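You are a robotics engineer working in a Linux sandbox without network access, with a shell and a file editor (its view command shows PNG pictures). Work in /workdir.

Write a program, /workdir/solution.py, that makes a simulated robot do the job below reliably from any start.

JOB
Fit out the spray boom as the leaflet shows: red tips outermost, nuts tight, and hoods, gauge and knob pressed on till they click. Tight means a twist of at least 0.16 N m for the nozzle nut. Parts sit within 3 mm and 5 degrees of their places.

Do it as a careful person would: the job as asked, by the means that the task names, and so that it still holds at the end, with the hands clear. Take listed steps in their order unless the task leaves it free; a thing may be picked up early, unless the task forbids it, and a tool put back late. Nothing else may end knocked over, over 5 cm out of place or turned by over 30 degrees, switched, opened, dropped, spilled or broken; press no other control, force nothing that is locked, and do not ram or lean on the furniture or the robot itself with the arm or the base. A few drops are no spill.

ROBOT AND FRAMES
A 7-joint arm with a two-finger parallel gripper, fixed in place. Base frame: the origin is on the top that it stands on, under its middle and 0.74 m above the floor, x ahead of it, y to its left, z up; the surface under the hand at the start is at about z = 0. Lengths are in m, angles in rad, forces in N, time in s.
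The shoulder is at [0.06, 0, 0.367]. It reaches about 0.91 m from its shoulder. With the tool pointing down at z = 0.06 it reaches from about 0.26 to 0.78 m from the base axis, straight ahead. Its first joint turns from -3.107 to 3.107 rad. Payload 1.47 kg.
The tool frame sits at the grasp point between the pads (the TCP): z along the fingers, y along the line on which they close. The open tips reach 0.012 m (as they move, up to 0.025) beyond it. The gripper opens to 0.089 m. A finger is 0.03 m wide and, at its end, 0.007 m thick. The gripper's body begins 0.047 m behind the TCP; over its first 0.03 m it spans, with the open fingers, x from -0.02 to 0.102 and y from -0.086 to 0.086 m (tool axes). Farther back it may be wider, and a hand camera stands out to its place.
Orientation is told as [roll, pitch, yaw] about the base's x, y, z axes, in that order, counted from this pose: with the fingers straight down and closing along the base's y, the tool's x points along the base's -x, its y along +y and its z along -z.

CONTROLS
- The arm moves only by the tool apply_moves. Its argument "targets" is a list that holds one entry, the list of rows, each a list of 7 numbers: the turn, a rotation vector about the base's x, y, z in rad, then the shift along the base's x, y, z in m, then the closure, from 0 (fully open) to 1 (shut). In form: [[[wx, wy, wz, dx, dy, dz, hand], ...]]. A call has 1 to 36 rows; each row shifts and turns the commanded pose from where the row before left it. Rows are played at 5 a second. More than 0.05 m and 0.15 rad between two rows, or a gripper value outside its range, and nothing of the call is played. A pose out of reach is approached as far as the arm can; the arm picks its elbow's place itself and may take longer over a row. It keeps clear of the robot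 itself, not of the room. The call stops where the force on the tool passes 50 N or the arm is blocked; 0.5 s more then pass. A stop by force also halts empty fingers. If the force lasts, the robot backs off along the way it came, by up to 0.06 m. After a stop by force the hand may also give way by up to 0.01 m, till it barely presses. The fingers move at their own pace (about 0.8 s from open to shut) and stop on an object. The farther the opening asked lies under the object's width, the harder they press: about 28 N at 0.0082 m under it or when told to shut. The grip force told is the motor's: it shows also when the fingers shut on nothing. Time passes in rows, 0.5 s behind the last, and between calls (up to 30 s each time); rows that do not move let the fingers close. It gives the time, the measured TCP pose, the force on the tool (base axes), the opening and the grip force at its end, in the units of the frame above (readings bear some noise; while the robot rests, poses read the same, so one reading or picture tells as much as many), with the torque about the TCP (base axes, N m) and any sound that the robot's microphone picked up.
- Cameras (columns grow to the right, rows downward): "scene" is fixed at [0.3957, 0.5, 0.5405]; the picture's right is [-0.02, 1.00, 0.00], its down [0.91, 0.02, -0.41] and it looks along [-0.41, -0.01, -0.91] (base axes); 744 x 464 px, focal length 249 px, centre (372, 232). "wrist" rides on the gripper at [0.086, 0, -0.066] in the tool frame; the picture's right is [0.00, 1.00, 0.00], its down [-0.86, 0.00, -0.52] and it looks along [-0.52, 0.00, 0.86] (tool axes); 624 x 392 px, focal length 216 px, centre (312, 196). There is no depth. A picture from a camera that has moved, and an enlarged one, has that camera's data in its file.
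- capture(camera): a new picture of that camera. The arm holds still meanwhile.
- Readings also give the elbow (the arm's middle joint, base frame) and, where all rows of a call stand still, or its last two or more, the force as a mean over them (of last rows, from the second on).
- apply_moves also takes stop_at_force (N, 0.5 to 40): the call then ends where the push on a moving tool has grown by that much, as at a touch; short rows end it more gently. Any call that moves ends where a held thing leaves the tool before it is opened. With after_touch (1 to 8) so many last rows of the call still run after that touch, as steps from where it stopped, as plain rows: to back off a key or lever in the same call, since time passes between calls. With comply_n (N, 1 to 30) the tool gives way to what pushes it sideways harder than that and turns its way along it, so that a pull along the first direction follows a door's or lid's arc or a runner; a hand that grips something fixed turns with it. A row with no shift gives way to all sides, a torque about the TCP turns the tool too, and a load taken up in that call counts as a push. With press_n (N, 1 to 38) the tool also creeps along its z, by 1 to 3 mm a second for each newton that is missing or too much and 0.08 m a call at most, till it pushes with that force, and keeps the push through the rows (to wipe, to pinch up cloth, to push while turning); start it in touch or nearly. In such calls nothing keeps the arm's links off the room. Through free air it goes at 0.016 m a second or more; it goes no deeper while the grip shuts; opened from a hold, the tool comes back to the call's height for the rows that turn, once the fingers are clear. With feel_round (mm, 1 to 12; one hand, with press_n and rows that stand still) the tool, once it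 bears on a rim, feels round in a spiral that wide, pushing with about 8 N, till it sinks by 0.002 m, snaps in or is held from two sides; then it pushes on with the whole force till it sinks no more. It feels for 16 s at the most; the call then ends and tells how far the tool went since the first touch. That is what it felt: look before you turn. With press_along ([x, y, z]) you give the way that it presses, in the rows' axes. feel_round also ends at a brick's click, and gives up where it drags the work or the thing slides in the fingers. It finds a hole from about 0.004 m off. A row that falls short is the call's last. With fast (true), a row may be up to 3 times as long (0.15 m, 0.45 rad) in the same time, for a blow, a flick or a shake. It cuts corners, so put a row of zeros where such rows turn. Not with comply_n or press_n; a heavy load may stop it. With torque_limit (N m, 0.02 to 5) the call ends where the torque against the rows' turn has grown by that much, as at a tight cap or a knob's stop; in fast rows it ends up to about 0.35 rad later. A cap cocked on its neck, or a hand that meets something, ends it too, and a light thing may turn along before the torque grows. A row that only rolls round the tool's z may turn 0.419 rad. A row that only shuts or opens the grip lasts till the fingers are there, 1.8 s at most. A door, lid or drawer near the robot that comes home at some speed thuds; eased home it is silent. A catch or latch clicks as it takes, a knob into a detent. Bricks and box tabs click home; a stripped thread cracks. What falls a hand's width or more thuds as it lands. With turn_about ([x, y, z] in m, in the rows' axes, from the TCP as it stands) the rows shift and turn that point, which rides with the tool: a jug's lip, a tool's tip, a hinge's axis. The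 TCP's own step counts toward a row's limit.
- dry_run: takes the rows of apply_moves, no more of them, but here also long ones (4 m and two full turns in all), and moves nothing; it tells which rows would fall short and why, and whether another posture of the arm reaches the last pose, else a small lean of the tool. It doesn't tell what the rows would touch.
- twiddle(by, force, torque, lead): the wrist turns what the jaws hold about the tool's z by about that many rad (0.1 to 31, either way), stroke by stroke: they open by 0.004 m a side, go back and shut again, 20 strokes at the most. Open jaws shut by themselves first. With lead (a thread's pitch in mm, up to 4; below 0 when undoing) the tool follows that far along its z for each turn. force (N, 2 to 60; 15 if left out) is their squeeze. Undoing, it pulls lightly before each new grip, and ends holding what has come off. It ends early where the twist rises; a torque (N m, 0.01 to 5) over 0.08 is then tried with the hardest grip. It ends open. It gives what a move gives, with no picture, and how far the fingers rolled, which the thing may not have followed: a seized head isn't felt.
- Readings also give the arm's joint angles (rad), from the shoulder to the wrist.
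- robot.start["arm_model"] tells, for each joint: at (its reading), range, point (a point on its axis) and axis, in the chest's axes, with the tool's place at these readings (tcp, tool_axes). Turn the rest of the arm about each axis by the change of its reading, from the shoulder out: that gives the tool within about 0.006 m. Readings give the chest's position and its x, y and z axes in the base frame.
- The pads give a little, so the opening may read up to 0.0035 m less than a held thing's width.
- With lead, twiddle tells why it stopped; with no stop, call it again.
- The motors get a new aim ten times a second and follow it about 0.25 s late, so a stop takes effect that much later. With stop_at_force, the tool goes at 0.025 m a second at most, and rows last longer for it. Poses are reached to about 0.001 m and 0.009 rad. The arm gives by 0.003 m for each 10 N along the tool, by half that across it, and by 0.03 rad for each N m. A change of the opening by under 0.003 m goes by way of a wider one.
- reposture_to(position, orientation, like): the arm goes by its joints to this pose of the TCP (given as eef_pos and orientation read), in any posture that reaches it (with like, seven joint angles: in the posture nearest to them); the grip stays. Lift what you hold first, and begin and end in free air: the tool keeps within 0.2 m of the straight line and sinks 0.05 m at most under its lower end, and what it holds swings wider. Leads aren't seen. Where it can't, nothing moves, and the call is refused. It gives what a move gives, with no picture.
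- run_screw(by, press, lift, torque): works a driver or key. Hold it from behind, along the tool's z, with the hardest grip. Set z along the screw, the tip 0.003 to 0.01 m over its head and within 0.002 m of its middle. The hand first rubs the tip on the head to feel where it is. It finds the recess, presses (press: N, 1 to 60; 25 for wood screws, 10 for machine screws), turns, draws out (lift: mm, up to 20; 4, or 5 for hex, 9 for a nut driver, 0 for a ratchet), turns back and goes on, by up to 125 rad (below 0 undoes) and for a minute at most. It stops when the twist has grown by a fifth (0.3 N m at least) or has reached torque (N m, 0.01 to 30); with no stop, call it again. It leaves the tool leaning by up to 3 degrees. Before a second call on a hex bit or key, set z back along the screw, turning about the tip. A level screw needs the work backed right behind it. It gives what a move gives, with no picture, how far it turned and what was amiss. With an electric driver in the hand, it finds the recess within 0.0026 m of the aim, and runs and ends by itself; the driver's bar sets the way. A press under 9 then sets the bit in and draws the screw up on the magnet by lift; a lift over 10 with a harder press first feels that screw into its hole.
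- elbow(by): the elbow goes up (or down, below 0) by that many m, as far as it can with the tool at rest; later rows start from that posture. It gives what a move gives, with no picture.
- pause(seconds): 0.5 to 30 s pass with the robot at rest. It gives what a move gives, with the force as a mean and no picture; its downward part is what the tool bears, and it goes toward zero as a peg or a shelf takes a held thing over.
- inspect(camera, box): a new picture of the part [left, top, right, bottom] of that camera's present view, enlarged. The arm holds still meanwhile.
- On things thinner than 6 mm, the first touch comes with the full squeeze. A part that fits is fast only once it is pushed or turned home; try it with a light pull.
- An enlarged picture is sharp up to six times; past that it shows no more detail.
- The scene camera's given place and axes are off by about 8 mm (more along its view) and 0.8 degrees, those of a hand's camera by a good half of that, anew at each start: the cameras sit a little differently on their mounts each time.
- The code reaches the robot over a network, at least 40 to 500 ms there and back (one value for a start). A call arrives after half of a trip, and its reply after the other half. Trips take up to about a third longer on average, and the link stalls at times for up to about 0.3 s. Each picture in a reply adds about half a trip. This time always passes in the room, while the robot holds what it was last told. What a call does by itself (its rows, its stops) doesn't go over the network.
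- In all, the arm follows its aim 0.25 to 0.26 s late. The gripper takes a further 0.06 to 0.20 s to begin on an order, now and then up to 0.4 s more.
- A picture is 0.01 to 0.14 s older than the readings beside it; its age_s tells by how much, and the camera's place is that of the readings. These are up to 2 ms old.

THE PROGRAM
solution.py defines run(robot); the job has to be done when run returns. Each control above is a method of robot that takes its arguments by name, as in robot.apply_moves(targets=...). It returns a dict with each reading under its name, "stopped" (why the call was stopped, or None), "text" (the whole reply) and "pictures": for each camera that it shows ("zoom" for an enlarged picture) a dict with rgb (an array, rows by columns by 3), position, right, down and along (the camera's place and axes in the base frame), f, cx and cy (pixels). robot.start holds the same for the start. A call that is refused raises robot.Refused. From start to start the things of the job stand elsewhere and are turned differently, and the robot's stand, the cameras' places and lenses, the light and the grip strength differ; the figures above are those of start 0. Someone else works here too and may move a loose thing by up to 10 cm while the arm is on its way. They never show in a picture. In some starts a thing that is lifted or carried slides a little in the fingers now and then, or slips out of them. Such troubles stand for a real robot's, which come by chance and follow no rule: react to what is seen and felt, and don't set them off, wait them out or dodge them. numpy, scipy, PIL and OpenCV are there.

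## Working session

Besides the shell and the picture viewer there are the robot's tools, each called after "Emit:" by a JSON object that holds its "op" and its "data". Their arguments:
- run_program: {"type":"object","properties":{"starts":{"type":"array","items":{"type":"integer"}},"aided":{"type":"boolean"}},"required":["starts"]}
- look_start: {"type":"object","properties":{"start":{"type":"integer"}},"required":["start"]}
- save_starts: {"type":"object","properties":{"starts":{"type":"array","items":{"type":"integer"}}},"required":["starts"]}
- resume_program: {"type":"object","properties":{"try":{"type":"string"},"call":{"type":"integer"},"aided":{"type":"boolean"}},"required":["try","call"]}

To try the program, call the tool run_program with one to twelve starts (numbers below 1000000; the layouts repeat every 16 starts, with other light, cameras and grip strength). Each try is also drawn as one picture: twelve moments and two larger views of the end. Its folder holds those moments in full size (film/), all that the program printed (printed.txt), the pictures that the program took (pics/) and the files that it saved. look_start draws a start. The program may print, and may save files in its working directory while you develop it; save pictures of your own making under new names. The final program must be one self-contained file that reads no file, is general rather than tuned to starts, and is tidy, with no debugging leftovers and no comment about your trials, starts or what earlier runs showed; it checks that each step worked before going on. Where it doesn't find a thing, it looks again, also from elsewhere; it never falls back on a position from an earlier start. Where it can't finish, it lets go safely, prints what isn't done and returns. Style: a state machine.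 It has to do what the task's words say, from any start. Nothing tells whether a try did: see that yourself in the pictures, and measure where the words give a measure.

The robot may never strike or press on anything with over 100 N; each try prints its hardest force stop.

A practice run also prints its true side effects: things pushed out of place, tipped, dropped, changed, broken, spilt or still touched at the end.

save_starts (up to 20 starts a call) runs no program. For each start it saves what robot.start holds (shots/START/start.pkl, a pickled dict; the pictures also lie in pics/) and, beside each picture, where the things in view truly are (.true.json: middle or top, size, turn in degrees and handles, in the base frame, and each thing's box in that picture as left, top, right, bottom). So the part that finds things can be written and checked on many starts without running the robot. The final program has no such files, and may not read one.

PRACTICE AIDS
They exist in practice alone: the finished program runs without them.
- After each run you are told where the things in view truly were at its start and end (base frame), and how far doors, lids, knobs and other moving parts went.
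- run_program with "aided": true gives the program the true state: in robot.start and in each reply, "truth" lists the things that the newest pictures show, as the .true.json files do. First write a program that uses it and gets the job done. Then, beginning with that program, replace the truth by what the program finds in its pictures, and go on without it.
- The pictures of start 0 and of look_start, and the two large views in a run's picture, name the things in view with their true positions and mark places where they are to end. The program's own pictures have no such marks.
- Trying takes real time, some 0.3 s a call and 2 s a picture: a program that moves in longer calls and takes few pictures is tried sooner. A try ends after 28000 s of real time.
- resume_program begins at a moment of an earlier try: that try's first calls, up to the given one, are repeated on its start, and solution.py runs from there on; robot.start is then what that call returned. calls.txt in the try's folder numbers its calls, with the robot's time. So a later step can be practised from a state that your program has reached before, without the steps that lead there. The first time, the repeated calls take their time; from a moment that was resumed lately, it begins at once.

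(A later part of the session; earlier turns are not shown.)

```bash
cd /workdir; cat src/b_world.py src/c_arm.py
```

```text
# ---------------------------------------------------------------- the things of the job

class Shape:
    """A round thing, given in mm. Heights run along its axis from its foot.

    sections: cone sections, each as foot height, foot radius, top height, top radius
    rims: circles that show as edges, each as height, radius
    coats: cone sections with their tones: 1 for the thing's colour, -1 for dark, 0 for anything
    roughness: how far its true edges may lie from these
    """
    colour = "white"

    def __init__(self, sections, rims, coats=None, roughness=0.3):
        self.sections, self.rims, self.roughness = np.array(sections) * MM, np.array(rims) * MM, roughness * MM
        coats = dict.fromkeys(sections, 1) if coats is None else coats
        self.coats = [(np.reshape(section, (2, 2)) * MM, tone) for section, tone in coats.items()]
        self.rings = self.sections.reshape(-1, 2)
        self.height, self.radius = self.rings.max(0)
        self.span = np.hypot(self.height / 2, self.radius)

    def resting_height(self, tilt):
        """Height of its middle over a flat surface that it touches."""
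        along, radius = self.rings.T
        return np.max(radius * abs(np.sin(tilt)) - (along - self.height / 2) * np.cos(tilt))


class Kind(Shape):
    """A kind of part, fitted by "push", "screw" or "snap".

    bands: where it can be gripped, each as two heights and the diameter; only the first serves for fitting
    rim, home: its foot's height over the table when it catches on its seat's rim, and when it is fitted
    tilts: the tilts in degrees at which it lies on a flat surface
    touch: the push in N that it may need to find its way over the rim
    """

    def __init__(self, name, colour, count, fitting, bands, rim, home, tilts, touch=2.5, **shape):
        super().__init__(**shape)
        self.name, self.colour, self.count, self.fitting, self.tilts = name, colour, count, fitting, np.radians(tilts)
        self.bands, self.rim, self.home, self.touch = np.array(bands) * MM, rim * MM, home * MM, touch


TIP = dict(bands=[(7.7, 16.8, 12)], rim=72, home=66.7, tilts=[104, 42],
           sections=[(0, 3, 5.4, 3.2), (5.4, 8, 7.4, 8), (7.4, 6, 16.8, 6), (16.8, 6, 20, 4.15)],
           rims=[(0, 3), (5.4, 8), (7.4, 8), (20, 4.15), (20, 1.8)])
RED_TIP = Kind("red tip", "red", 2, "push", **TIP)
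BLUE_TIP = Kind("blue tip", "blue", 2, "push", **TIP)
STRAINER = Kind("strainer", "white", 4, "push", bands=[(20.2, 25, 16), (1, 18, 11.2)], rim=67, home=47, tilts=[84],
                sections=[(0, 4.9, 0.5, 5.6), (0.5, 5.6, 20.4, 5.6), (20.4, 8.25, 24.3, 8.25), (24.3, 8.25, 25, 7)],
                rims=[(0.5, 5.6), (3, 5.6), (20.4, 8.25), (24.3, 8.25), (24.05, 3.6)],
                coats={(0.3, 5.6, 3, 5.6): 1, (3, 5.6, 20.4, 5.6): 0, (20.4, 8.2, 24.5, 8.2): 1, (24, 3.6, 24, 3.6): -1})
NUT = Kind("nut", "yellow", 4, "screw", bands=[(2, 20, 28)], rim=67, home=57.5, tilts=[90], roughness=0.45,
           sections=[(0, 13.1, 0.5, 13.8), (0.5, 13.8, 19.8, 13.8), (19.8, 13.8, 21, 12)],
           rims=[(0, 10.4), (0.5, 13.8), (19.8, 13.8), (20.3, 6.25)])
HOOD = Kind("hood", "green", 4, "snap", bands=[(40, 49.7, 56), (0, 12, 38)], rim=51, home=43,
            tilts=[77], roughness=0.45,
            sections=[(0, 18.8, 12, 19), (12, 19, 40, 27.9), (40, 27.9, 49.7, 27.9)],
            rims=[(0, 15.8), (0, 18.8), (49.7, 27.9), (49.7, 25.6)])
GAUGE = Kind("gauge", "white", 1, "snap", bands=[(20, 35, 41.6)], rim=56.5, home=46,
             tilts=[49, 90], touch=4, roughness=0.45,
             sections=[(0, 4.6, 10, 4.6), (10, 7.5, 18.9, 7.5), (18.9, 20.6, 36, 21)],
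             rims=[(0, 4.6), (18.9, 20.6), (35.7, 21), (36.1, 18.7), (36.1, 1.3)],
             coats={(0, 4.6, 10, 4.6): -1, (10, 7.5, 18.9, 7.5): -1, (18.9, 20.6, 34, 21): -1, (34, 21, 36, 21): 0})
KNOB = Kind("knob", "red", 1, "snap", bands=[(12, 20, 36.5), (0, 12, 17)], rim=64.5, home=55,
            tilts=[47, 90], touch=7, roughness=0.7,
            sections=[(0, 8.5, 12, 8.5), (12, 18.2, 20, 18.2)],
            rims=[(0, 4.6), (0, 8.5), (12, 18.2), (20, 18.2), (20.6, 3.9)])
KINDS = (STRAINER, RED_TIP, BLUE_TIP, NUT, HOOD, GAUGE, KNOB)

# The posts that take the parts; their feet are at the same height.
POST_FOOT = 0.041
SPIGOT = Shape([(0, 15.55, 10, 15.55), (10, 9.9, 24, 9.9), (24, 9.9, 26, 9)], [(26, 9), (26, 6.8), (8, 15.6)], {})
SOCKET = Shape([(0, 9.4, 15.4, 9.4)], [(15.2, 9.4), (14.9, 4.9)], {})
SPINDLE = Shape([(0, 9, 13.7, 9), (13.7, 4, 23, 3.8)], [(22.5, 3.85), (13.7, 4), (13.7, 9)], {})

# The boom's frame: origin on the table under the tee, x along the branch, y along the pipe.
NOZZLES = (-210, -70, 70, 210)
SEATS = {**{f"nozzle {n + 1}": (SPIGOT, 0, y) for n, y in enumerate(NOZZLES)},
         "tee": (SOCKET, 0, 0), "tap": (SPINDLE, 80, 0)}
RACK_HOLES = np.array([[-115, 52 * n, 12.7] for n in range(-4, 5)]) * MM
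RACK_BORES = np.array([7.8] * 4 + [10.3] + [12.3] * 4) * MM
PLANK_TOP = 0.012
PLANKS = boxes((-133, -97, -235, 235, 0, 12), (-36, 36, -260, 260, 0, 12), (36, 160, -30, 30, 0, 12),
               *[(36, 80, 225 * s, 260 * s, 0, 12) for s in (-1, 1)])
STOPS = boxes((-31, -17, -14, 14, 12, 30), (145, 160, -20, 20, 12, 34),
              *[(-28, 70, 240 * s, 255 * s, 12, 45) for s in (-1, 1)],
              *[(17 * r, 31 * r, 192 * s, 228 * s, 12, 30) for r in (-1, 1) for s in (-1, 1)])
PIPE = boxes((-10, 10, -240, 240, 12, 37), *[(-18, 18, y - 18, y + 18, 12, 41) for y in NOZZLES])
BRASS = boxes((-15, 15, -15, 15, 12, 44), (15, 145, -8, 8, 12, 36), (62, 98, -14, 14, 12, 42))
WOOD, METAL = np.concatenate([PLANKS, STOPS]), np.concatenate([PIPE, BRASS])
TABLE = boxes((-435, 440, -690, 690, -100, 100))
BACK_WALL = boxes((450, 600, -900, 900, 0, 1200))
LEAFLET_ZONE = boxes((160, 400, -400, 400, 0, 140), (230, 400, -400, 400, 0, 270))

# The leaflet's frame: origin at the middle of its lower edge, x backward, y along that edge.
LEAFLET_LEAN = np.radians(25)
LEAFLET_SHEET = boxes((0, 60, -214, 214, 0, 294))
LEAFLET_PROP = boxes((60, 190, -214, 214, 0, 130), (120, 190, -214, 214, 0, 250))

# The robot's own stand, in the base frame: plate, pedestal, mast and the arm's foot.
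STAND = boxes((-150, 137, -128, 217, 69, 101),
              *[(-x, x, -y, y, 0, 70) for x, y in ((107, 40), (98, 72), (72, 98), (40, 107))],
              (-145, -70, 130, 205, 100, 1200), (-5, 125, -65, 65, 100, 115), (8, 112, -52, 52, 100, 300))


@dataclass(eq=False)
class Part:
    kind: Shape
    middle: np.ndarray
    axis: np.ndarray = field(default_factory=UP.copy)
    seat: str = None        # where it has been fitted
    measured: bool = False  # whether its pose comes from close pictures
    failures: int = 0

    def become(self, other, measured=True):
        self.kind, self.middle, self.axis, self.measured = other.kind, other.middle, other.axis, measured

    def out_of(self, frame):
        return Part(self.kind, frame.out(self.middle), frame.R @ self.axis)

    @property
    def tilt(self):
        return angle_between(self.axis, UP)

    @property
    def top(self):
        return self.at(self.kind.height)[2]

    def shifted(self, by):
        return Part(self.kind, self.middle + by, self.axis)

    def at(self, height):
        return self.middle + (height - self.kind.height / 2) * self.axis

    def distance(self, points):
        return round_distance(points, self.at(0), self.axis, self.kind.sections)

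    def skin(self):
        return ring_points(self.at(0), self.axis, self.kind.rings).reshape(-1, 3)


def ring_points(foot, axis, rings, count=16):
    """Points on circles round an axis, as [circle, point, xyz]."""
    angles = np.linspace(0, 2 * np.pi, count, endpoint=False)[:, None]
    first, second = across(axis)
    circle = np.cos(angles) * first + np.sin(angles) * second
    return foot + rings[:, :1, None] * axis + rings[:, 1:, None] * circle


def round_distance(points, foot, axis, sections):
    """Signed distance of each point from a stack of cone sections."""
    height = ((points - foot) @ axis)[:, None]
    out = np.linalg.norm(points - foot - height * axis, axis=1, keepdims=True)
    z0, r0, z1, r1 = sections.T
    radial = out - (r0 + (r1 - r0) * np.clip((height - z0) / (z1 - z0), 0, 1))
    axial = np.maximum(z0 - height, height - z1)
    return (np.hypot(np.maximum(radial, 0), np.maximum(axial, 0)) + np.minimum(np.maximum(radial, axial), 0)).min(1)


class Bench:
    """What is known to stand on the table."""

    def __init__(self):
        self.boom = None
        self.leaflet = None
        self.parts = []

    def place_boom(self, frame):
        self.boom = frame
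        self.parts = self.loose() + [Part(post, frame.out([x * MM, y * MM, POST_FOOT + post.height / 2]), seat=name)
                                     for name, (post, x, y) in SEATS.items()]

    def stack(self, seat):
        """A seat's post and the parts on it, in the order of their fitting."""
        return [p for p in self.parts if p.seat == seat]

    def seat(self, name, height=0.0):
        return np.array([*self.stack(name)[0].middle[:2], height])

    def shift_seat(self, name, by):
        for part in self.stack(name):
            part.middle = part.middle + by * [1, 1, 0]

    def loose(self, kind=None):
        return [p for p in self.parts if p.seat is None and kind in (None, p.kind)]

    def drop_doubles(self, part):
        """Strike out the loose parts that were thought to be where this one is."""
        for other in self.loose():
            if other is not part and np.linalg.norm(other.middle - part.middle) < 0.8 * part.kind.radius:
                self.parts.remove(other)

    def sheet(self):
        return Pose(self.leaflet.p, self.leaflet.R @ turn([0, 1, 0], LEAFLET_LEAN))

    def blocks(self, wood=True):
        """The angular things, as pairs of a frame and boxes in it."""
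        blocks = [(Pose(np.zeros(3), np.eye(3)), STAND)]
        if self.boom:
            blocks.append((self.boom, np.concatenate([METAL, BACK_WALL] + [WOOD] * wood)))
            blocks += ([(self.sheet(), LEAFLET_SHEET), (self.leaflet, LEAFLET_PROP)] if self.leaflet
                       else [(self.boom, LEAFLET_ZONE)])
        return blocks

    def distance(self, points, without=(), horizon=0.06):
        """Distance of each point from the nearest thing on the table, up to the horizon."""
        nearest = np.full(len(points), horizon)
        for frame, solid in self.blocks():
            inside = frame.into(points)
            near = solid[((solid[:, 0] < inside.max(0) + horizon) & (solid[:, 1] > inside.min(0) - horizon)).all(1)]
            if len(near):
                nearest = np.minimum(nearest, box_distance(inside, near))
        low, high = points.min(0), points.max(0)
        for part in self.parts:
            if part not in without and np.maximum(low - part.middle, part.middle - high).max() < horizon + part.kind.span:
                nearest = np.minimum(nearest, part.distance(points))
        return nearest

    def hides(self, eye, points, without=(), margin=0.0, wood=True):
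        """For each point, whether something stands between it and the eye."""
        hidden = np.zeros(len(points), bool)
        for frame, solid in self.blocks(wood):
            hidden |= boxes_hide(frame.into(eye), frame.into(points), solid, margin)
        rays, lengths = unit(points - eye), np.linalg.norm(points - eye, axis=1)
        for part in self.parts:
            abreast = rays @ (part.middle - eye)
            near = ~hidden & (np.sum((part.middle - eye) ** 2) - abreast ** 2 < (part.kind.span + margin) ** 2)
            if near.any() and part not in without:
                reach = np.minimum(abreast[near] + np.linspace(-1, 1, 13)[:, None] * part.kind.span, lengths[near])
                sight = eye + rays[near] * reach[..., None]
                hidden[near] = part.distance(sight.reshape(-1, 3)).reshape(reach.shape).min(0) < margin
        return hidden

    def on_table(self, points):
        return box_distance(self.boom.into(points), TABLE) < 0

    def highest_floor(self, part):
        """The greatest height at which a loose part may be borne where it is."""
        heights = np.arange(0.0, 0.051, 0.006)
        column = self.boom.into(part.middle * [1, 1, 0] + np.outer(heights - 5 * MM, UP))
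        widened = np.concatenate([WOOD, METAL]) + np.outer([-1, 1], [1, 1, 0]) * (part.kind.span + 0.01)
        return heights[box_distance(column, widened) < 0].max(initial=0)


# ---------------------------------------------------------------- hand and arm

OPEN_GAP = 0.0888
ROW_DIGITS = 4      # the robot rounds each row to so many decimals
FLIPPED = 2.3       # the fifth joint's angle when the wrist is flipped over
PAD_HALF_WIDTH = 0.015
HAND_BODY = boxes((-22, 22, -52, 52, -78, -47), (-28, 28, -52, 52, -90, -78), (-38, 38, -55, 52, -180, -90),
                  (-58, -30, -20, 20, -118, -77), (72, 109, -19, 19, -93, -56), (38, 80, -8, 8, -125, -85))


class Unable(Exception):
    """A step cannot be done the way it was tried."""


def finger_reach(gap):
    """How far the finger ends stand beyond the TCP; they swing on 55 mm links."""
    return np.sqrt(0.055 ** 2 - (gap / 2 - 0.009) ** 2) - 0.030


def finger_boxes(gap):
    """Both fingers in the tool frame: two ends, two middles, then the knuckles."""
    y, z = gap / 2 / MM, finger_reach(gap) / MM
    outline = [(15.5, 0, 7, 0, 15), (16, 0, 13, 15, 37), (19, 2, 23, 37, 72), (13, 23, 37, 50, 72), (7, 20, 47, 60, 90)]
    return boxes(*[(-x, x, side * (y + y0), side * (y + y1), z - z0, z - z1)
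                   for x, y0, y1, z0, z1 in outline for side in (-1, 1)])


class Kinematics:
    """Forward and inverse kinematics from the model that the robot reports."""

    def __init__(self, start):
        model = start["arm_model"]
        chest = np.array(start["chest position"])
        self.at = np.array(model["at"])
        self.low, self.high = np.array(model["range"]).T
        self.points = np.array(model["point"]) + chest
        self.axes = unit(np.array(model["axis"]))
        self.tcp = np.array(model["tcp"]) + chest
        self.tool = tool_axes(start["orientation"])

    def forward(self, q):
        """Tool positions, tool axes, joint points and joint axes for rows of joint angles."""
        turned, shift = np.tile(np.eye(3), (len(q), 1, 1)), np.zeros((len(q), 3))
        points, axes = [], []
        for j in range(7):
            points.append(turned @ self.points[j] + shift)
            axes.append(turned @ self.axes[j])
            turned = turned @ Rot.from_rotvec(np.outer(q[:, j] - self.at[j], self.axes[j])).as_matrix()
            shift = points[-1] - turned @ self.points[j]
        return turned @ self.tcp + shift, turned @ self.tool, np.stack(points, 1), np.stack(axes, 1)

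    def solve(self, poses, seeds):
        """Joint angles for tool poses, near the seeds, and which of the poses they reach."""
        p, R = np.array([pose.p for pose in poses]), np.array([pose.R for pose in poses])
        q = seeds + np.zeros((len(poses), 7))
        flipped = abs(q[:, 4:5]) > 2
        for step in range(24):
            tcp, tool, points, axes = self.forward(q)
            miss = np.hstack([p - tcp, 0.3 * Rot.from_matrix(R @ tool.transpose(0, 2, 1)).as_rotvec()])
            Jt = np.concatenate([np.cross(axes, tcp[:, None] - points), 0.3 * axes], 2)
            J = Jt.transpose(0, 2, 1)
            easing = np.where(flipped, (np.sign(q) * FLIPPED - q) * [0, 0, 0, 0, 1.5, 0, 0], -q * [0, 0, 0.5, 0, 0.1, 0, 0])
            easing[:, 6] = 3 * (np.clip(wrap(q[:, 6]), -2.75, 2.75) - wrap(q[:, 6]))
            easing *= step < 16
            rest = miss[..., None] - J @ easing[..., None]
            change = easing + (Jt @ np.linalg.solve(J @ Jt + 1e-4 * np.eye(6), rest))[..., 0]
            q += change / np.maximum(1, abs(change).max(1, keepdims=True) / 0.4)
        return q, np.linalg.norm(miss, axis=1) < 0.001

    def within_limits(self, q):
        margin = np.array([0.4, 0.1, 0.1, 0.06, 0.1, 0.1, 0.15])
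        stretched, elbow_at_mast = q[:, 3] < 0.62, (q[:, 0] < -0.9) & (q[:, 1] < -0.57)
        cramped = q[:, 3] + 0.13 * np.minimum(q[:, 4], 1.5) > 3.155     # the wrist sticks out toward the shoulder
        return ((q > self.low + margin) & (q < self.high - margin)).all(1) & ~(stretched | elbow_at_mast | cramped)

    def postures(self, poses):
        """Pairs of a pose and elbow-up joint angles for it. Near the base the wrist may also be flipped over."""
        seeded = []
        for pose in poses:
            wrist = pose.p - 0.247 * pose.R[:, 2] - self.points[0]
            bearing, out = np.arctan2(wrist[1], wrist[0]), np.hypot(*wrist[:2])
            yaw = np.arctan2(pose.R[1, 0] + pose.R[0, 1], pose.R[0, 0] - pose.R[1, 1])
            shoulder, elbow = (np.interp(out, [0.15, 0.35, 0.75], angles) for angles in ([0, 0.1, 1.2], [2.9, 2.6, 1]))
            seeded.append((pose, [bearing, shoulder, 0, elbow, 0, np.pi - shoulder - elbow, bearing - yaw]))
            for side in (-1, 1) if out < 0.28 else ():
                seeded.append((pose, [bearing - 1.4 * side, 0.5, 1.7 * side, 2.7, FLIPPED * side, -0.6,
                                      bearing - yaw + FLIPPED * side]))
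        if not seeded:
            return []
        poses, seeds = zip(*seeded)
        q, reached = self.solve(poses, np.array(seeds))
        q[:, 6] = wrap(q[:, 6])
        return list(compress(zip(poses, q), reached & self.within_limits(q)))

    def onward(self, poses, joints):
        """Joint angles for poses that are come to from the given joint angles, and which of them can be used."""
        q, reached = self.solve(poses, joints)
        return q, reached & self.within_limits(q)

    def links(self, q):
        """Points along the middle of the hand, of wrist and forearm, and of shoulder and upper arm."""
        tcp, tool, points, axes = (value[0] for value in self.forward(q[None]))
        hand = Pose(tcp, tool).out([(0, 0, -0.02), (0, 0, -0.08), (0, 0, -0.14), (0.065, 0, -0.08)])
        forearm = np.vstack([tcp - np.outer([0.2, 0.25], tool[:, 2]),
                             points[4] - np.outer([0, 0.06, 0.12, 0.2, 0.3], axes[4])])
        upper_arm = np.vstack([points[1] - np.outer([0.06], UP), np.linspace(points[1], points[3], 6)])
        return hand, forearm, upper_arm


class Arm:
    """The robot's controls, with the commanded pose, the grip and the sounds kept track of."""

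    def __init__(self, robot):
        self.robot = robot
        self.holding = None     # width of the thing in the fingers
        self.sounds = ""
        self.note(robot.start)
        self.aim = self.pose
        self.asked_gap = self.gap

    def note(self, reply):
        self.reply = reply
        self.pose = Pose(np.array(reply["eef_pos"], float), tool_axes(reply["orientation"]))
        self.joints = np.array(reply["joint angles"], float)
        self.gap = reply["finger_gap"]
        self.sounds += str(reply.get("heard", ""))

    def check_hold(self):
        if self.holding and self.gap < max(self.holding - 0.0045, self.asked_gap + 0.001):
            self.holding = None
            self.aim = self.pose
            raise Unable("the part has slipped out of the fingers")

    def play(self, rows, **options):
        closure = float(np.clip(1 - self.asked_gap / OPEN_GAP, 0, 1))
        self.note(self.robot.apply_moves(targets=[[[*map(float, row), closure] for row in rows]], **options))

    def line(self, goal, step=0.015, touch=None):
        """Move straight to a pose. With touch (N), stop at such a push and tell whether there was one."""
        start, shift = self.aim, (goal.p - self.aim.p).round(ROW_DIGITS)
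        spin = Rot.from_matrix(goal.R @ start.R.T).as_rotvec().round(ROW_DIGITS)
        count = int(np.clip(np.ceil(max(np.linalg.norm(shift) / step, np.linalg.norm(spin) / 0.1)), 1, 34))
        rows = list(np.diff(np.linspace(0, np.r_[spin, shift], count + 1).round(ROW_DIGITS), axis=0))
        if touch:
            self.play(rows, stop_at_force=touch)
        else:
            self.play(rows + [np.zeros(6)] * int(np.linalg.norm(shift) > 0.004))
        stopped = bool(self.reply["stopped"])
        share = (self.pose.p - start.p) @ shift / (shift @ shift + 1e-12) if stopped else 1
        self.aim = Pose(start.p + share * shift, Rot.from_rotvec(share * spin).as_matrix() @ start.R)
        self.check_hold()
        if stopped and "left the tool" in self.reply["stopped"] and not self.holding:
            self.aim = self.pose
            return self.line(goal, step, touch)
        if (stopped and not touch) or np.linalg.norm(self.pose.p - self.aim.p) > 0.012:
            self.aim = self.pose
            raise Unable(f"the arm did not get there ({self.reply['stopped']})")
        return stopped

    def settle(self, goal, within, tries=6):
        """Ask for a pose again till it is met closely: each order is followed with a small error of its own."""
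        for _ in range(tries):
            miss = goal.p - self.pose.p
            if np.linalg.norm(miss) < within:
                return
            self.line(goal.shifted(0.5 * (miss + self.aim.p - goal.p)))
        if np.linalg.norm(goal.p - self.pose.p) > 3 * within:
            raise Unable("something holds the hand off")

    def is_hemmed_in(self):
        """Whether what is held meets something on both sides."""
        middle = self.aim
        touches = [self.line(middle.shifted(side * middle.R[:, 1]), step=0.001, touch=2) for side in (0.005, -0.005)]
        self.line(middle)
        return all(touches)

    def grip(self, gap):
        self.asked_gap = float(np.clip(gap, 0, OPEN_GAP))
        self.play([np.zeros(6)] * 2)

    def let_go(self, gap):
        self.holding = None
        self.grip(gap)

    def swing(self, goal, joints):
        """Go to a pose by the joints; tells whether the robot took the order."""
        try:
            self.note(self.robot.reposture_to(position=goal.p.tolist(), orientation=orientation_of(goal.R),
                                              like=joints.tolist()))
        except self.robot.Refused as DEBUG_why:
            DEBUG("refused", self.joints, joints, DEBUG_why)
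            return False
        DEBUG_SWING(joints, self.joints)
        arrived = not self.reply["stopped"] and np.linalg.norm(self.pose.p - goal.p) < 0.008
        self.aim = goal if arrived else self.pose
        self.check_hold()
        if not arrived:
            raise Unable(f"the arm was stopped on its way ({self.reply['stopped']})")
        return True

    def can_follow(self, *goals):
        """Whether straight moves through these poses are in reach from here."""
        rows, last = [], self.aim
        for goal in goals:
            rows.append([*Rot.from_matrix(goal.R @ last.R.T).as_rotvec().tolist(), *(goal.p - last.p).tolist(),
                         float(1 - self.asked_gap / OPEN_GAP)])
            last = goal
        return "would fall short" not in self.robot.dry_run(targets=[rows])["text"]

    def screw(self, angle, torque, pitch):
        """Turn what is between the fingers; tells whether the torque was reached."""
        self.holding = None
        self.note(self.robot.twiddle(by=angle, torque=torque, lead=pitch))
        self.aim, self.asked_gap = self.pose, self.gap
        DEBUG("screw", self.reply["fingers rolled"], self.pose.p)
        return "torque asked" in (self.reply["stopped"] or "")
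```

Emit:
{"op": "run_program", "data": {"starts": [3008,3009,3010,3011,3012,3013,3014,3015,3016,3017,3018,3019]}}

```text
start 3008: the program ran to its end; ended at 1595 s after 837 calls; force stops 0; side effects: none; picture: runs/035_start3008/film.png
truly, at the start (base frame, m): gauze strainer middle [0.435, 0.566, 0.013], turned -162.0 degrees; red spray tip middle [0.09, 0.33, 0.01], turned 85.0 degrees; gauze strainer middle [0.188, 0.745, 0.013], turned 49.0 degrees; blue spray tip middle [0.278, 0.463, 0.01], turned 63.0 degrees; gauze strainer middle [0.277, 0.352, 0.013], turned -41.0 degrees; blue spray tip middle [0.332, 0.006, 0.01], turned 34.0 degrees; gauze strainer middle [0.156, 0.345, 0.013], turned -23.0 degrees; red spray tip middle [0.275, 0.221, 0.01], turned 106.0 degrees; nozzle nut middle [0.407, 0.682, 0.011], turned -34.0 degrees; drift hood middle [0.337, 0.58, 0.025], turned 124.0 degrees; nozzle nut middle [0.154, 0.701, 0.011], turned -168.0 degrees; drift hood middle [0.113, 0.426, 0.025], turned 133.0 degrees; nozzle nut middle [0.266, -0.221, 0.011], turned 39.0 degrees; drift hood middle [0.378, -0.055, 0.025], turned -90.0 degrees; nozzle nut middle [0.224, -0.165, 0.011], turned -176.0 degrees; drift hood middle [0.289, -0.083, 0.025], turned -106.0 degrees
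truly, at the end (base frame, m): blue spray tip middle [0.33, 0.35, 0.077], turned 119.0 degrees; blue spray tip middle [0.329, 0.21, 0.077], turned 160.0 degrees; red spray tip middle [0.329, 0.07, 0.077], turned 110.0 degrees; drift hood middle [0.33, 0.35, 0.068], turned 91.0 degrees; nozzle nut middle [0.33, 0.35, 0.068], turned -57.0 degrees; drift hood middle [0.33, 0.49, 0.068], turned 114.0 degrees; nozzle nut middle [0.329, 0.07, 0.069], turned 99.0 degrees; drift hood middle [0.33, 0.21, 0.068], turned -44.0 degrees; nozzle nut middle [0.33, 0.21, 0.068], turned 180.0 degrees; drift hood middle [0.329, 0.07, 0.068], turned -74.0 degrees; pressure gauge middle [0.33, 0.28, 0.064], turned 58.0 degrees; tap knob middle [0.41, 0.28, 0.065], turned 167.0 degrees; boom pipe middle [0.393, 0.28, 0.041], turned -90.0 degrees; leaflet middle [0.615, 0.238, 0.133], turned -85.0 degrees
carry: the part has slipped out of the fingers
pick: the part has slipped out of the fingers
The boom is fitted out.

start 3009: the program ran to its end; ended at 1395 s after 814 calls; force stops 0; side effects: none; picture: runs/035_start3009/film.png
truly, at the start (base frame, m): gauze strainer middle [0.672, 0.08, 0.013], turned 143.0 degrees; red spray tip middle [0.308, -0.02, 0.01], turned 10.0 degrees; gauze strainer middle [0.622, 0.185, 0.013], turned -83.0 degrees; blue spray tip middle [0.289, 0.183, 0.01], turned -74.0 degrees; gauze strainer middle [0.508, 0.177, 0.013], turned -84.0 degrees; blue spray tip middle [0.336, 0.008, 0.01], turned -106.0 degrees; gauze strainer middle [0.365, 0.065, 0.013], turned 165.0 degrees; red spray tip middle [0.294, 0.023, 0.01], turned -72.0 degrees; nozzle nut middle [0.688, 0.308, 0.011], turned -96.0 degrees; drift hood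 middle [0.522, 0.299, 0.025], turned 173.0 degrees; nozzle nut middle [0.312, 0.274, 0.011], turned -91.0 degrees; drift hood middle [0.742, 0.137, 0.025], turned 56.0 degrees; nozzle nut middle [0.041, -0.335, 0.011], turned 40.0 degrees; drift hood middle [0.057, -0.233, 0.025], turned -110.0 degrees; nozzle nut middle [0.211, -0.315, 0.011], turned 63.0 degrees; drift hood middle [-0.065, -0.349, 0.025], turned -14.0 degrees
truly, at the end (base frame, m): blue spray tip middle [0.311, -0.084, 0.077], turned -133.0 degrees; blue spray tip middle [0.41, 0.015, 0.077], turned -58.0 degrees; red spray tip middle [0.212, -0.184, 0.077], turned -76.0 degrees; nozzle nut middle [0.41, 0.015, 0.068], turned 152.0 degrees; drift hood middle [0.509, 0.114, 0.068], turned 155.0 degrees; drift hood middle [0.41, 0.015, 0.068], turned 49.0 degrees; nozzle nut middle [0.212, -0.184, 0.068], turned -3.0 degrees; drift hood middle [0.311, -0.084, 0.068], turned -36.0 degrees; nozzle nut middle [0.311, -0.084, 0.069], turned 110.0 degrees; drift hood middle [0.212, -0.184, 0.068], turned 49.0 degrees; pressure gauge middle [0.36, -0.035, 0.064], turned 29.0 degrees; tap knob middle [0.417, -0.092, 0.065], turned 73.0 degrees; boom pipe middle [0.405, -0.079, 0.041], turned -135.0 degrees; leaflet middle [0.541, -0.289, 0.133], turned -145.0 degrees
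The boom is fitted out.

start 3010: the program ran to its end; ended at 1496 s after 798 calls; force stops 0; side effects: none; picture: runs/035_start3010/film.png
truly, at the start (base frame, m): gauze strainer middle [0.509, 0.346, 0.013], turned -9.0 degrees; red spray tip middle [0.134, -0.194, 0.01], turned -73.0 degrees; gauze strainer middle [0.32, 0.289, 0.013], turned -104.0 degrees; blue spray tip middle [0.487, 0.165, 0.01], turned 151.0 degrees; gauze strainer middle [0.716, 0.205, 0.013], turned -119.0 degrees; blue spray tip middle [0.259, 0.164, 0.01], turned 62.0 degrees; gauze strainer middle [0.432, 0.107, 0.013], turned 134.0 degrees; red spray tip middle [0.385, -0.318, 0.01], turned -153.0 degrees; nozzle nut middle [0.659, 0.274, 0.011], turned -86.0 degrees; drift hood middle [0.81, 0.217, 0.025], turned 72.0 degrees; nozzle nut middle [0.461, 0.397, 0.011], turned -103.0 degrees; drift hood middle [0.55, 0.444, 0.025], turned -169.0 degrees; nozzle nut middle [0.147, -0.28, 0.011], turned 25.0 degrees; drift hood middle [0.206, -0.219, 0.025], turned 106.0 degrees; nozzle nut middle [0.179, 0.067, 0.011], turned 170.0 degrees; drift hood middle [0.076, -0.312, 0.025], turned -75.0 degrees
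truly, at the end (base frame, m): blue spray tip middle [0.481, 0.084, 0.077], turned -152.0 degrees; red spray tip middle [0.282, -0.113, 0.077], turned -135.0 degrees; drift hood middle [0.48, 0.085, 0.068], turned 67.0 degrees; nozzle nut middle [0.48, 0.085, 0.069], turned -135.0 degrees; drift hood middle [0.58, 0.183, 0.068], turned 167.0 degrees; nozzle nut middle [0.282, -0.113, 0.068], turned 44.0 degrees; drift hood middle [0.282, -0.113, 0.068], turned 136.0 degrees; nozzle nut middle [0.381, -0.014, 0.069], turned 114.0 degrees; drift hood middle [0.381, -0.014, 0.068], turned 8.0 degrees; pressure gauge middle [0.431, 0.035, 0.064], turned 172.0 degrees; tap knob middle [0.487, -0.022, 0.065], turned 59.0 degrees; boom pipe middle [0.475, -0.009, 0.041], turned -135.0 degrees; leaflet middle [0.656, -0.152, 0.133], turned -133.0 degrees
The boom is fitted out.

start 3011: the program ran to its end; ended at 1504 s after 834 calls; force stops 0; side effects: none; picture: runs/035_start3011/film.png
truly, at the start (base frame, m): gauze strainer middle [0.602, 0.247, 0.013], turned 165.0 degrees; red spray tip middle [0.402, 0.071, 0.01], turned -4.0 degrees; gauze strainer middle [0.424, 0.33, 0.013], turned -140.0 degrees; blue spray tip middle [0.345, 0.23, 0.01], turned 35.0 degrees; gauze strainer middle [0.71, 0.204, 0.013], turned -79.0 degrees; blue spray tip middle [0.212, -0.094, 0.01], turned -145.0 degrees; gauze strainer middle [0.393, 0.248, 0.013], turned 20.0 degrees; red spray tip middle [0.152, -0.092, 0.01], turned 116.0 degrees; nozzle nut middle [0.413, 0.383, 0.011], turned -48.0 degrees; drift hood middle [0.695, 0.326, 0.025], turned 44.0 degrees; nozzle nut middle [0.495, 0.175, 0.011], turned 48.0 degrees; drift hood middle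 [0.776, 0.235, 0.025], turned -122.0 degrees; nozzle nut middle [0.34, -0.341, 0.011], turned -69.0 degrees; drift hood middle [0.187, -0.206, 0.025], turned 128.0 degrees; nozzle nut middle [0.088, -0.15, 0.011], turned -24.0 degrees; drift hood middle [0.167, -0.325, 0.025], turned -61.0 degrees
truly, at the end (base frame, m): blue spray tip middle [0.481, 0.084, 0.077], turned 9.0 degrees; blue spray tip middle [0.382, -0.014, 0.077], turned -106.0 degrees; nozzle nut middle [0.481, 0.085, 0.068], turned -176.0 degrees; drift hood middle [0.58, 0.184, 0.068], turned 33.0 degrees; drift hood middle [0.481, 0.085, 0.068], turned -128.0 degrees; nozzle nut middle [0.283, -0.113, 0.069], turned -39.0 degrees; drift hood middle [0.382, -0.014, 0.068], turned -177.0 degrees; nozzle nut middle [0.382, -0.014, 0.069], turned 69.0 degrees; drift hood middle [0.283, -0.113, 0.068], turned -12.0 degrees; pressure gauge middle [0.431, 0.035, 0.064], turned -50.0 degrees; tap knob middle [0.488, -0.021, 0.065], turned -23.0 degrees; boom pipe middle [0.476, -0.009, 0.041], turned -135.0 degrees; leaflet middle [0.603, -0.215, 0.133], turned -144.0 degrees
The boom is fitted out.

start 3012: the program ran to its end; ended at 1413 s after 845 calls; force stops 0; side effects: none; picture: runs/035_start3012/film.png
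truly, at the start (base frame, m): gauze strainer middle [0.556, -0.284, 0.013], turned -29.0 degrees; red spray tip middle [0.069, -0.491, 0.01], turned -62.0 degrees; gauze strainer middle [0.629, -0.306, 0.013], turned 144.0 degrees; blue spray tip middle [0.181, -0.21, 0.01], turned 29.0 degrees; gauze strainer middle [0.346, -0.231, 0.013], turned 65.0 degrees; blue spray tip middle [-0.226, -0.336, 0.01], turned -129.0 degrees; gauze strainer middle [0.385, -0.162, 0.018], turned -138.0 degrees; red spray tip middle [0.274, -0.119, 0.007], turned -2.0 degrees; nozzle nut middle [0.77, -0.18, 0.011], turned 40.0 degrees; drift hood middle [0.456, 0.022, 0.025], turned -140.0 degrees; nozzle nut middle [0.625, -0.361, 0.011], turned -87.0 degrees; drift hood middle [0.667, -0.163, 0.025], turned -37.0 degrees; nozzle nut middle [0.095, -0.222, 0.011], turned 52.0 degrees; drift hood middle [-0.005, -0.195, 0.025], turned -81.0 degrees; nozzle nut middle [-0.192, -0.409, 0.011], turned 83.0 degrees; drift hood middle [-0.07, -0.308, 0.025], turned -75.0 degrees
truly, at the end (base frame, m): red spray tip middle [0.489, -0.28, 0.077], turned -4.0 degrees; blue spray tip middle [0.21, -0.28, 0.077], turned 40.0 degrees; blue spray tip middle [0.35, -0.28, 0.077], turned -44.0 degrees; red spray tip middle [0.07, -0.28, 0.077], turned 61.0 degrees; nozzle nut middle [0.35, -0.28, 0.068], turned 106.0 degrees; drift hood middle [0.49, -0.28, 0.068], turned -173.0 degrees; nozzle nut middle [0.49, -0.28, 0.068], turned -176.0 degrees; drift hood middle [0.35, -0.28, 0.068], turned -68.0 degrees; nozzle nut middle [0.21, -0.28, 0.069], turned 55.0 degrees; drift hood middle [0.21, -0.28, 0.068], turned -36.0 degrees; nozzle nut middle [0.07, -0.28, 0.068], turned 65.0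 degrees; drift hood middle [0.07, -0.28, 0.068], turned -49.0 degrees; pressure gauge middle [0.28, -0.28, 0.064], turned -140.0 degrees; tap knob middle [0.28, -0.36, 0.065], turned 161.0 degrees; boom pipe middle [0.28, -0.343, 0.041], turned 180.0 degrees; leaflet middle [0.344, -0.566, 0.133], turned -173.0 degrees
pick: the part is not between the fingers
The boom is fitted out.

start 3013: the program ran to its end; ended at 1428 s after 822 calls; force stops 0; side effects: none; picture: runs/035_start3013/film.png
truly, at the start (base frame, m): gauze strainer middle [0.557, 0.158, 0.013], turned 88.0 degrees; red spray tip middle [0.335, -0.024, 0.007], turned 69.0 degrees; gauze strainer middle [0.668, 0.292, 0.013], turned 101.0 degrees; blue spray tip middle [0.508, 0.186, 0.01], turned -122.0 degrees; gauze strainer middle [0.322, 0.197, 0.013], turned -176.0 degrees; blue spray tip middle [0.207, -0.166, 0.01], turned -53.0 degrees; gauze strainer middle [0.648, 0.123, 0.013], turned 170.0 degrees; red spray tip middle [0.19, -0.251, 0.01], turned -46.0 degrees; nozzle nut middle [0.797, 0.17, 0.011], turned 162.0 degrees; drift hood middle [0.454, 0.303, 0.025], turned -18.0 degrees; nozzle nut middle [0.547, 0.219, 0.011], turned 131.0 degrees; drift hood middle [0.658, 0.208, 0.025], turned -75.0 degrees; nozzle nut middle [0.126, -0.19, 0.011], turned -179.0 degrees; drift hood middle [0.095, -0.416, 0.025], turned 79.0 degrees; nozzle nut middle [0.352, -0.469, 0.011], turned 167.0 degrees; drift hood middle [0.19, -0.384, 0.025], turned -55.0 degrees
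truly, at the end (base frame, m): red spray tip middle [0.247, -0.219, 0.077], turned 135.0 degrees; blue spray tip middle [0.445, -0.021, 0.077], turned -151.0 degrees; blue spray tip middle [0.346, -0.12, 0.077], turned -51.0 degrees; drift hood middle [0.544, 0.078, 0.068], turned -44.0 degrees; nozzle nut middle [0.445, -0.021, 0.069], turned 92.0 degrees; drift hood middle [0.445, -0.021, 0.068], turned -98.0 degrees; nozzle nut middle [0.346, -0.12, 0.069], turned -125.0 degrees; drift hood middle [0.247, -0.219, 0.068], turned 115.0 degrees; nozzle nut middle [0.247, -0.219, 0.069], turned -165.0 degrees; drift hood middle [0.346, -0.12, 0.068], turned -7.0 degrees; pressure gauge middle [0.396, -0.071, 0.064], turned -16.0 degrees; tap knob middle [0.452, -0.127, 0.065], turned 103.0 degrees; boom pipe middle [0.44, -0.115, 0.041], turned -135.0 degrees; leaflet middle [0.561, -0.285, 0.133], turned -136.0 degrees
The boom is fitted out.

start 3014: the program ran to its end; ended at 1459 s after 809 calls; force stops 0; side effects: none; picture: runs/035_start3014/film.png
truly, at the start (base frame, m): gauze strainer middle [0.594, 0.248, 0.013], turned -33.0 degrees; red spray tip middle [0.375, -0.024, 0.01], turned -54.0 degrees; gauze strainer middle [0.294, 0.194, 0.013], turned 58.0 degrees; blue spray tip middle [0.405, 0.005, 0.01], turned -168.0 degrees; gauze strainer middle [0.457, 0.073, 0.013], turned 1.0 degrees; blue spray tip middle [0.123, -0.373, 0.01], turned 142.0 degrees; gauze strainer middle [0.481, 0.238, 0.013], turned 97.0 degrees; red spray tip middle [0.205, 0.044, 0.01], turned 107.0 degrees; nozzle nut middle [0.786, 0.015, 0.011], turned 27.0 degrees; drift hood middle [0.514, 0.157, 0.025], turned 90.0 degrees; nozzle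 nut middle [0.799, 0.137, 0.011], turned 156.0 degrees; drift hood middle [0.638, 0.121, 0.025], turned 158.0 degrees; nozzle nut middle [0.122, -0.29, 0.011], turned 143.0 degrees; drift hood middle [0.199, -0.364, 0.025], turned 139.0 degrees; nozzle nut middle [0.012, -0.344, 0.011], turned -32.0 degrees; drift hood middle [0.365, -0.482, 0.025], turned 18.0 degrees
truly, at the end (base frame, m): blue spray tip middle [0.41, -0.056, 0.077], turned -132.0 degrees; blue spray tip middle [0.311, -0.155, 0.077], turned -168.0 degrees; red spray tip middle [0.212, -0.254, 0.077], turned 31.0 degrees; nozzle nut middle [0.41, -0.056, 0.069], turned 135.0 degrees; drift hood middle [0.509, 0.043, 0.068], turned 79.0 degrees; drift hood middle [0.41, -0.056, 0.068], turned 136.0 degrees; nozzle nut middle [0.212, -0.254, 0.068], turned 107.0 degrees; drift hood middle [0.311, -0.155, 0.068], turned -169.0 degrees; nozzle nut middle [0.311, -0.155, 0.068], turned -53.0 degrees; drift hood middle [0.212, -0.254, 0.068], turned 96.0 degrees; pressure gauge middle [0.36, -0.106, 0.064], turned -109.0 degrees; tap knob middle [0.417, -0.162, 0.065], turned -14.0 degrees; boom pipe middle [0.405, -0.15, 0.041], turned -135.0 degrees; leaflet middle [0.592, -0.323, 0.133], turned -129.0 degrees
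The boom is fitted out.

start 3015: the program ran to its end; ended at 1486 s after 820 calls; force stops 0; side effects: none; picture: runs/035_start3015/film.png
truly, at the start (base frame, m): gauze strainer middle [0.694, -0.317, 0.013], turned -177.0 degrees; red spray tip middle [0.107, -0.365, 0.01], turned 79.0 degrees; gauze strainer middle [0.475, -0.224, 0.013], turned 179.0 degrees; blue spray tip middle [0.525, -0.061, 0.01], turned -149.0 degrees; gauze strainer middle [0.651, -0.246, 0.013], turned 2.0 degrees; blue spray tip middle [0.166, -0.233, 0.01], turned 178.0 degrees; gauze strainer middle [0.589, -0.037, 0.013], turned 121.0 degrees; red spray tip middle [0.273, -0.229, 0.01], turned -60.0 degrees; nozzle nut middle [0.78, -0.129, 0.011], turned 21.0 degrees; drift hood middle [0.653, -0.174, 0.025], turned 148.0 degrees; nozzle nut middle [0.331, -0.216, 0.011], turned -161.0 degrees; drift hood middle [0.682, -0.396, 0.025], turned -47.0 degrees; nozzle nut middle [0.091, -0.263, 0.011], turned -139.0 degrees; drift hood middle [0.018, -0.412, 0.025], turned -33.0 degrees; nozzle nut middle [-0.058, -0.182, 0.011], turned 12.0 degrees; drift hood middle [0.009, -0.32, 0.025], turned -108.0 degrees
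truly, at the end (base frame, m): red spray tip middle [0.17, -0.279, 0.077], turned 162.0 degrees; blue spray tip middle [0.45, -0.279, 0.077], turned -178.0 degrees; blue spray tip middle [0.31, -0.279, 0.077], turned -136.0 degrees; nozzle nut middle [0.59, -0.279, 0.069], turned -143.0 degrees; drift hood middle [0.59, -0.279, 0.068], turned 139.0 degrees; nozzle nut middle [0.31, -0.279, 0.068], turned -169.0 degrees; drift hood middle [0.45, -0.279, 0.068], turned 94.0 degrees; nozzle nut middle [0.45, -0.279, 0.069], turned 5.0 degrees; drift hood middle [0.17, -0.279, 0.068], turned -4.0 degrees; nozzle nut middle [0.17, -0.279, 0.069], turned 66.0 degrees; drift hood middle [0.31, -0.279, 0.068], turned -59.0 degrees; pressure gauge middle [0.38, -0.279, 0.064], turned -47.0 degrees; tap knob middle [0.38, -0.359, 0.065], turned 116.0 degrees; boom pipe middle [0.38, -0.342, 0.041], turned -180.0 degrees; leaflet middle [0.284, -0.592, 0.133], turned -175.0 degrees
The boom is fitted out.

start 3016: the program ran to its end; ended at 1396 s after 812 calls; force stops 0; side effects: none; picture: runs/035_start3016/film.png
truly, at the start (base frame, m): gauze strainer middle [0.274, 0.669, 0.013], turned -81.0 degrees; red spray tip middle [0.214, 0.386, 0.01], turned 156.0 degrees; gauze strainer middle [0.066, 0.654, 0.013], turned -170.0 degrees; blue spray tip middle [0.206, 0.432, 0.01], turned 120.0 degrees; gauze strainer middle [0.353, 0.548, 0.013], turned -132.0 degrees; gauze strainer middle [0.232, 0.496, 0.013], turned -7.0 degrees; red spray tip middle [0.06, 0.328, 0.01], turned -173.0 degrees; nozzle nut middle [0.235, 0.571, 0.011], turned 24.0 degrees; drift hood middle [0.468, 0.696, 0.025], turned 152.0 degrees; nozzle nut middle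 [0.199, 0.659, 0.011], turned -170.0 degrees; drift hood middle [0.357, 0.649, 0.025], turned -67.0 degrees; nozzle nut middle [0.182, -0.211, 0.011], turned -103.0 degrees; drift hood middle [0.391, -0.147, 0.025], turned -146.0 degrees; nozzle nut middle [0.235, -0.062, 0.011], turned 3.0 degrees; drift hood middle [0.289, -0.142, 0.025], turned 69.0 degrees; pressure gauge middle [0.082, 0.496, 0.018], turned -40.0 degrees
truly, at the end (base frame, m): red spray tip middle [0.28, 0.07, 0.077], turned 80.0 degrees; blue spray tip middle [0.28, 0.349, 0.077], turned 175.0 degrees; blue spray tip middle [0.28, 0.209, 0.077], turned 127.0 degrees; red spray tip middle [0.28, 0.49, 0.077], turned 162.0 degrees; nozzle nut middle [0.28, 0.489, 0.068], turned -79.0 degrees; drift hood middle [0.28, 0.489, 0.068], turned 161.0 degrees; nozzle nut middle [0.28, 0.349, 0.069], turned 179.0 degrees; drift hood middle [0.28, 0.349, 0.068], turned -76.0 degrees; nozzle nut middle [0.28, 0.209, 0.068], turned -52.0 degrees; drift hood middle [0.28, 0.209, 0.068], turned -77.0 degrees; nozzle nut middle [0.28, 0.069, 0.068], turned -53.0 degrees; drift hood middle [0.28, 0.069, 0.068], turned 120.0 degrees; pressure gauge middle [0.28, 0.279, 0.064], turned -74.0 degrees; tap knob middle [0.36, 0.279, 0.065], turned 160.0 degrees; boom pipe middle [0.343, 0.279, 0.041], turned -90.0 degrees; leaflet middle [0.578, 0.397, 0.133], turned -89.0 degrees
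The boom is fitted out.

start 3017: the program ran to its end; ended at 1600 s after 902 calls; force stops 0; side effects: none; picture: runs/035_start3017/film.png
truly, at the start (base frame, m): gauze strainer middle [0.42, 0.471, 0.013], turned 169.0 degrees; gauze strainer middle [0.422, 0.359, 0.013], turned -154.0 degrees; blue spray tip middle [0.475, 0.396, 0.01], turned -6.0 degrees; gauze strainer middle [0.539, 0.414, 0.013], turned -80.0 degrees; blue spray tip middle [0.195, -0.248, 0.01], turned -178.0 degrees; gauze strainer middle [0.366, 0.292, 0.013], turned -104.0 degrees; nozzle nut middle [0.548, 0.297, 0.011], turned 47.0 degrees; drift hood middle [0.774, 0.312, 0.025], turned 13.0 degrees; nozzle nut middle [0.379, 0.149, 0.011], turned 13.0 degrees; drift hood middle [0.737, 0.208, 0.025], turned -150.0 degrees; nozzle nut middle [0.095, -0.307, 0.011], turned 31.0 degrees; drift hood middle [0.4, -0.299, 0.025], turned -103.0 degrees; nozzle nut middle [0.274, -0.289, 0.011], turned 98.0 degrees; drift hood middle [0.059, -0.236, 0.025], turned -51.0 degrees; pressure gauge middle [0.242, 0.196, 0.018], turned -97.0 degrees; tap knob middle [0.23, -0.17, 0.01], turned 109.0 degrees
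truly, at the end (base frame, m): blue spray tip middle [0.446, 0.12, 0.077], turned -34.0 degrees; red spray tip middle [0.248, -0.079, 0.077], turned -73.0 degrees; drift hood middle [0.544, 0.22, 0.068], turned 13.0 degrees; nozzle nut middle [0.445, 0.12, 0.068], turned -2.0 degrees; drift hood middle [0.445, 0.12, 0.068], turned -148.0 degrees; nozzle nut middle [0.248, -0.078, 0.068], turned -18.0 degrees; drift hood middle [0.248, -0.078, 0.068], turned -28.0 degrees; nozzle nut middle [0.347, 0.021, 0.069], turned 160.0 degrees; drift hood middle [0.347, 0.021, 0.068], turned 46.0 degrees; pressure gauge middle [0.396, 0.071, 0.064], turned -130.0 degrees; tap knob middle [0.453, 0.014, 0.065], turned -123.0 degrees; boom pipe middle [0.441, 0.026, 0.041], turned -135.0 degrees; leaflet middle [0.6, -0.116, 0.133], turned -137.0 degrees
carry: the arm did not get there (stopped in row 2: the arm was blocked (arm near the robot's body); the commanded pose is now the measured one)
The boom is fitted out.

start 3018: the program ran to its end; ended at 1569 s after 808 calls; force stops 0; side effects: none; picture: runs/035_start3018/film.png
truly, at the start (base frame, m): gauze strainer middle [0.323, 0.682, 0.013], turned -33.0 degrees; red spray tip middle [0.099, 0.249, 0.01], turned -66.0 degrees; gauze strainer middle [0.454, 0.563, 0.013], turned -17.0 degrees; blue spray tip middle [0.284, 0.034, 0.01], turned 134.0 degrees; gauze strainer middle [0.271, 0.499, 0.013], turned -22.0 degrees; blue spray tip middle [0.272, -0.036, 0.01], turned 6.0 degrees; gauze strainer middle [0.241, 0.324, 0.013], turned -19.0 degrees; red spray tip middle [0.136, 0.261, 0.01], turned 137.0 degrees; nozzle nut middle [0.155, 0.522, 0.011], turned 106.0 degrees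; drift hood middle [0.396, 0.564, 0.025], turned -1.0 degrees; nozzle nut middle [0.389, 0.485, 0.011], turned -12.0 degrees; drift hood middle [0.039, 0.481, 0.025], turned -5.0 degrees; nozzle nut middle [0.212, -0.267, 0.011], turned 158.0 degrees; drift hood middle [0.337, -0.126, 0.025], turned 23.0 degrees; nozzle nut middle [0.52, -0.132, 0.011], turned -174.0 degrees; drift hood middle [0.379, -0.229, 0.025], turned -62.0 degrees
truly, at the end (base frame, m): red spray tip middle [0.33, 0.389, 0.077], turned -101.0 degrees; blue spray tip middle [0.33, 0.25, 0.077], turned 175.0 degrees; blue spray tip middle [0.33, 0.11, 0.077], turned 32.0 degrees; red spray tip middle [0.33, -0.03, 0.077], turned 64.0 degrees; nozzle nut middle [0.33, 0.25, 0.068], turned -22.0 degrees; drift hood middle [0.33, 0.25, 0.068], turned -18.0 degrees; nozzle nut middle [0.33, 0.39, 0.069], turned -14.0 degrees; drift hood middle [0.33, 0.39, 0.068], turned -47.0 degrees; nozzle nut middle [0.33, 0.11, 0.069], turned -121.0 degrees; drift hood middle [0.33, 0.11, 0.068], turned 97.0 degrees; nozzle nut middle [0.33, -0.03, 0.068], turned 109.0 degrees; drift hood middle [0.33, -0.03, 0.068], turned -30.0 degrees; pressure gauge middle [0.33, 0.18, 0.064], turned 53.0 degrees; tap knob middle [0.41, 0.18, 0.065], turned -122.0 degrees; boom pipe middle [0.393, 0.18, 0.041], turned -90.0 degrees; leaflet middle [0.607, 0.174, 0.133], turned -89.0 degrees
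The boom is fitted out.

start 3019: the program ran to its end; ended at 1390 s after 814 calls; force stops 0; side effects: none; picture: runs/035_start3019/film.png
truly, at the start (base frame, m): gauze strainer middle [0.168, 0.617, 0.013], turned -173.0 degrees; red spray tip middle [0.274, 0.24, 0.007], turned -98.0 degrees; gauze strainer middle [0.268, 0.092, 0.013], turned -84.0 degrees; blue spray tip middle [0.154, 0.31, 0.01], turned -52.0 degrees; gauze strainer middle [0.127, 0.449, 0.013], turned 137.0 degrees; blue spray tip middle [0.465, -0.062, 0.01], turned 148.0 degrees; gauze strainer middle [0.268, 0.561, 0.013], turned 173.0 degrees; nozzle nut middle [0.109, 0.586, 0.011], turned -59.0 degrees; drift hood middle [0.415, 0.604, 0.025], turned 45.0 degrees; nozzle nut middle [0.349, 0.526, 0.011], turned -115.0 degrees; drift hood middle [0.255, 0.316, 0.025], turned -162.0 degrees; nozzle nut middle [0.253, 0.173, 0.011], turned -39.0 degrees; drift hood middle [0.506, -0.197, 0.025], turned 166.0 degrees; nozzle nut middle [0.56, -0.104, 0.011], turned -18.0 degrees; drift hood middle [0.22, -0.122, 0.025], turned 24.0 degrees; pressure gauge middle [0.089, 0.354, 0.018], turned -59.0 degrees
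truly, at the end (base frame, m): red spray tip middle [0.33, 0.44, 0.077], turned 42.0 degrees; blue spray tip middle [0.33, 0.3, 0.077], turned -74.0 degrees; blue spray tip middle [0.33, 0.16, 0.077], turned -170.0 degrees; red spray tip middle [0.33, 0.02, 0.077], turned 57.0 degrees; nozzle nut middle [0.33, 0.3, 0.069], turned -112.0 degrees; drift hood middle [0.33, 0.44, 0.068], turned 44.0 degrees; nozzle nut middle [0.33, 0.44, 0.069], turned -133.0 degrees; drift hood middle [0.33, 0.3, 0.068], turned -149.0 degrees; nozzle nut middle [0.33, 0.16, 0.069], turned -170.0 degrees; drift hood middle [0.33, 0.02, 0.068], turned -163.0 degrees; nozzle nut middle [0.33, 0.02, 0.068], turned -89.0 degrees; drift hood middle [0.33, 0.16, 0.068], turned 92.0 degrees; pressure gauge middle [0.33, 0.23, 0.064], turned -93.0 degrees; tap knob middle [0.41, 0.23, 0.065], turned 171.0 degrees; boom pipe middle [0.393, 0.23, 0.041], turned -90.0 degrees; leaflet middle [0.618, 0.233, 0.133], turned -94.0 degrees
The boom is fitted out.
```

```bash
cd /workdir; ls runs/035_start3017 runs/035_start3017/film; grep -n -i "block" runs/035_start3017/calls.txt | cut -c1-300; cat dev/mont.py | head -30
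```

```text
runs/035_start3017:
calls.txt
film
film.png
pics
printed.txt
solution.py

runs/035_start3017/film:
00_0s.png
01_49s.png
02_87s.png
03_138s.png
04_221s.png
05_304s.png
06_492s.png
07_643s.png
08_852s.png
09_1137s.png
10_1362s.png
11_1600s.png
import sys
from PIL import Image
out=sys.argv[1]; cols=int(sys.argv[2]); rot=int(sys.argv[3]); sc=float(sys.argv[4]); fs=sys.argv[5:]
ims=[Image.open(f).convert('RGB').rotate(rot) for f in fs]
ims=[i.resize((int(i.width*sc),int(i.height*sc)),Image.LANCZOS) for i in ims]
w=max(i.width for i in ims);h=max(i.height for i in ims)
W=Image.new('RGB',(w*cols,h*((len(ims)+cols-1)//cols)))
for k,i in enumerate(ims): W.paste(i,((k%cols)*w,(k//cols)*h))
W.save(out)
```

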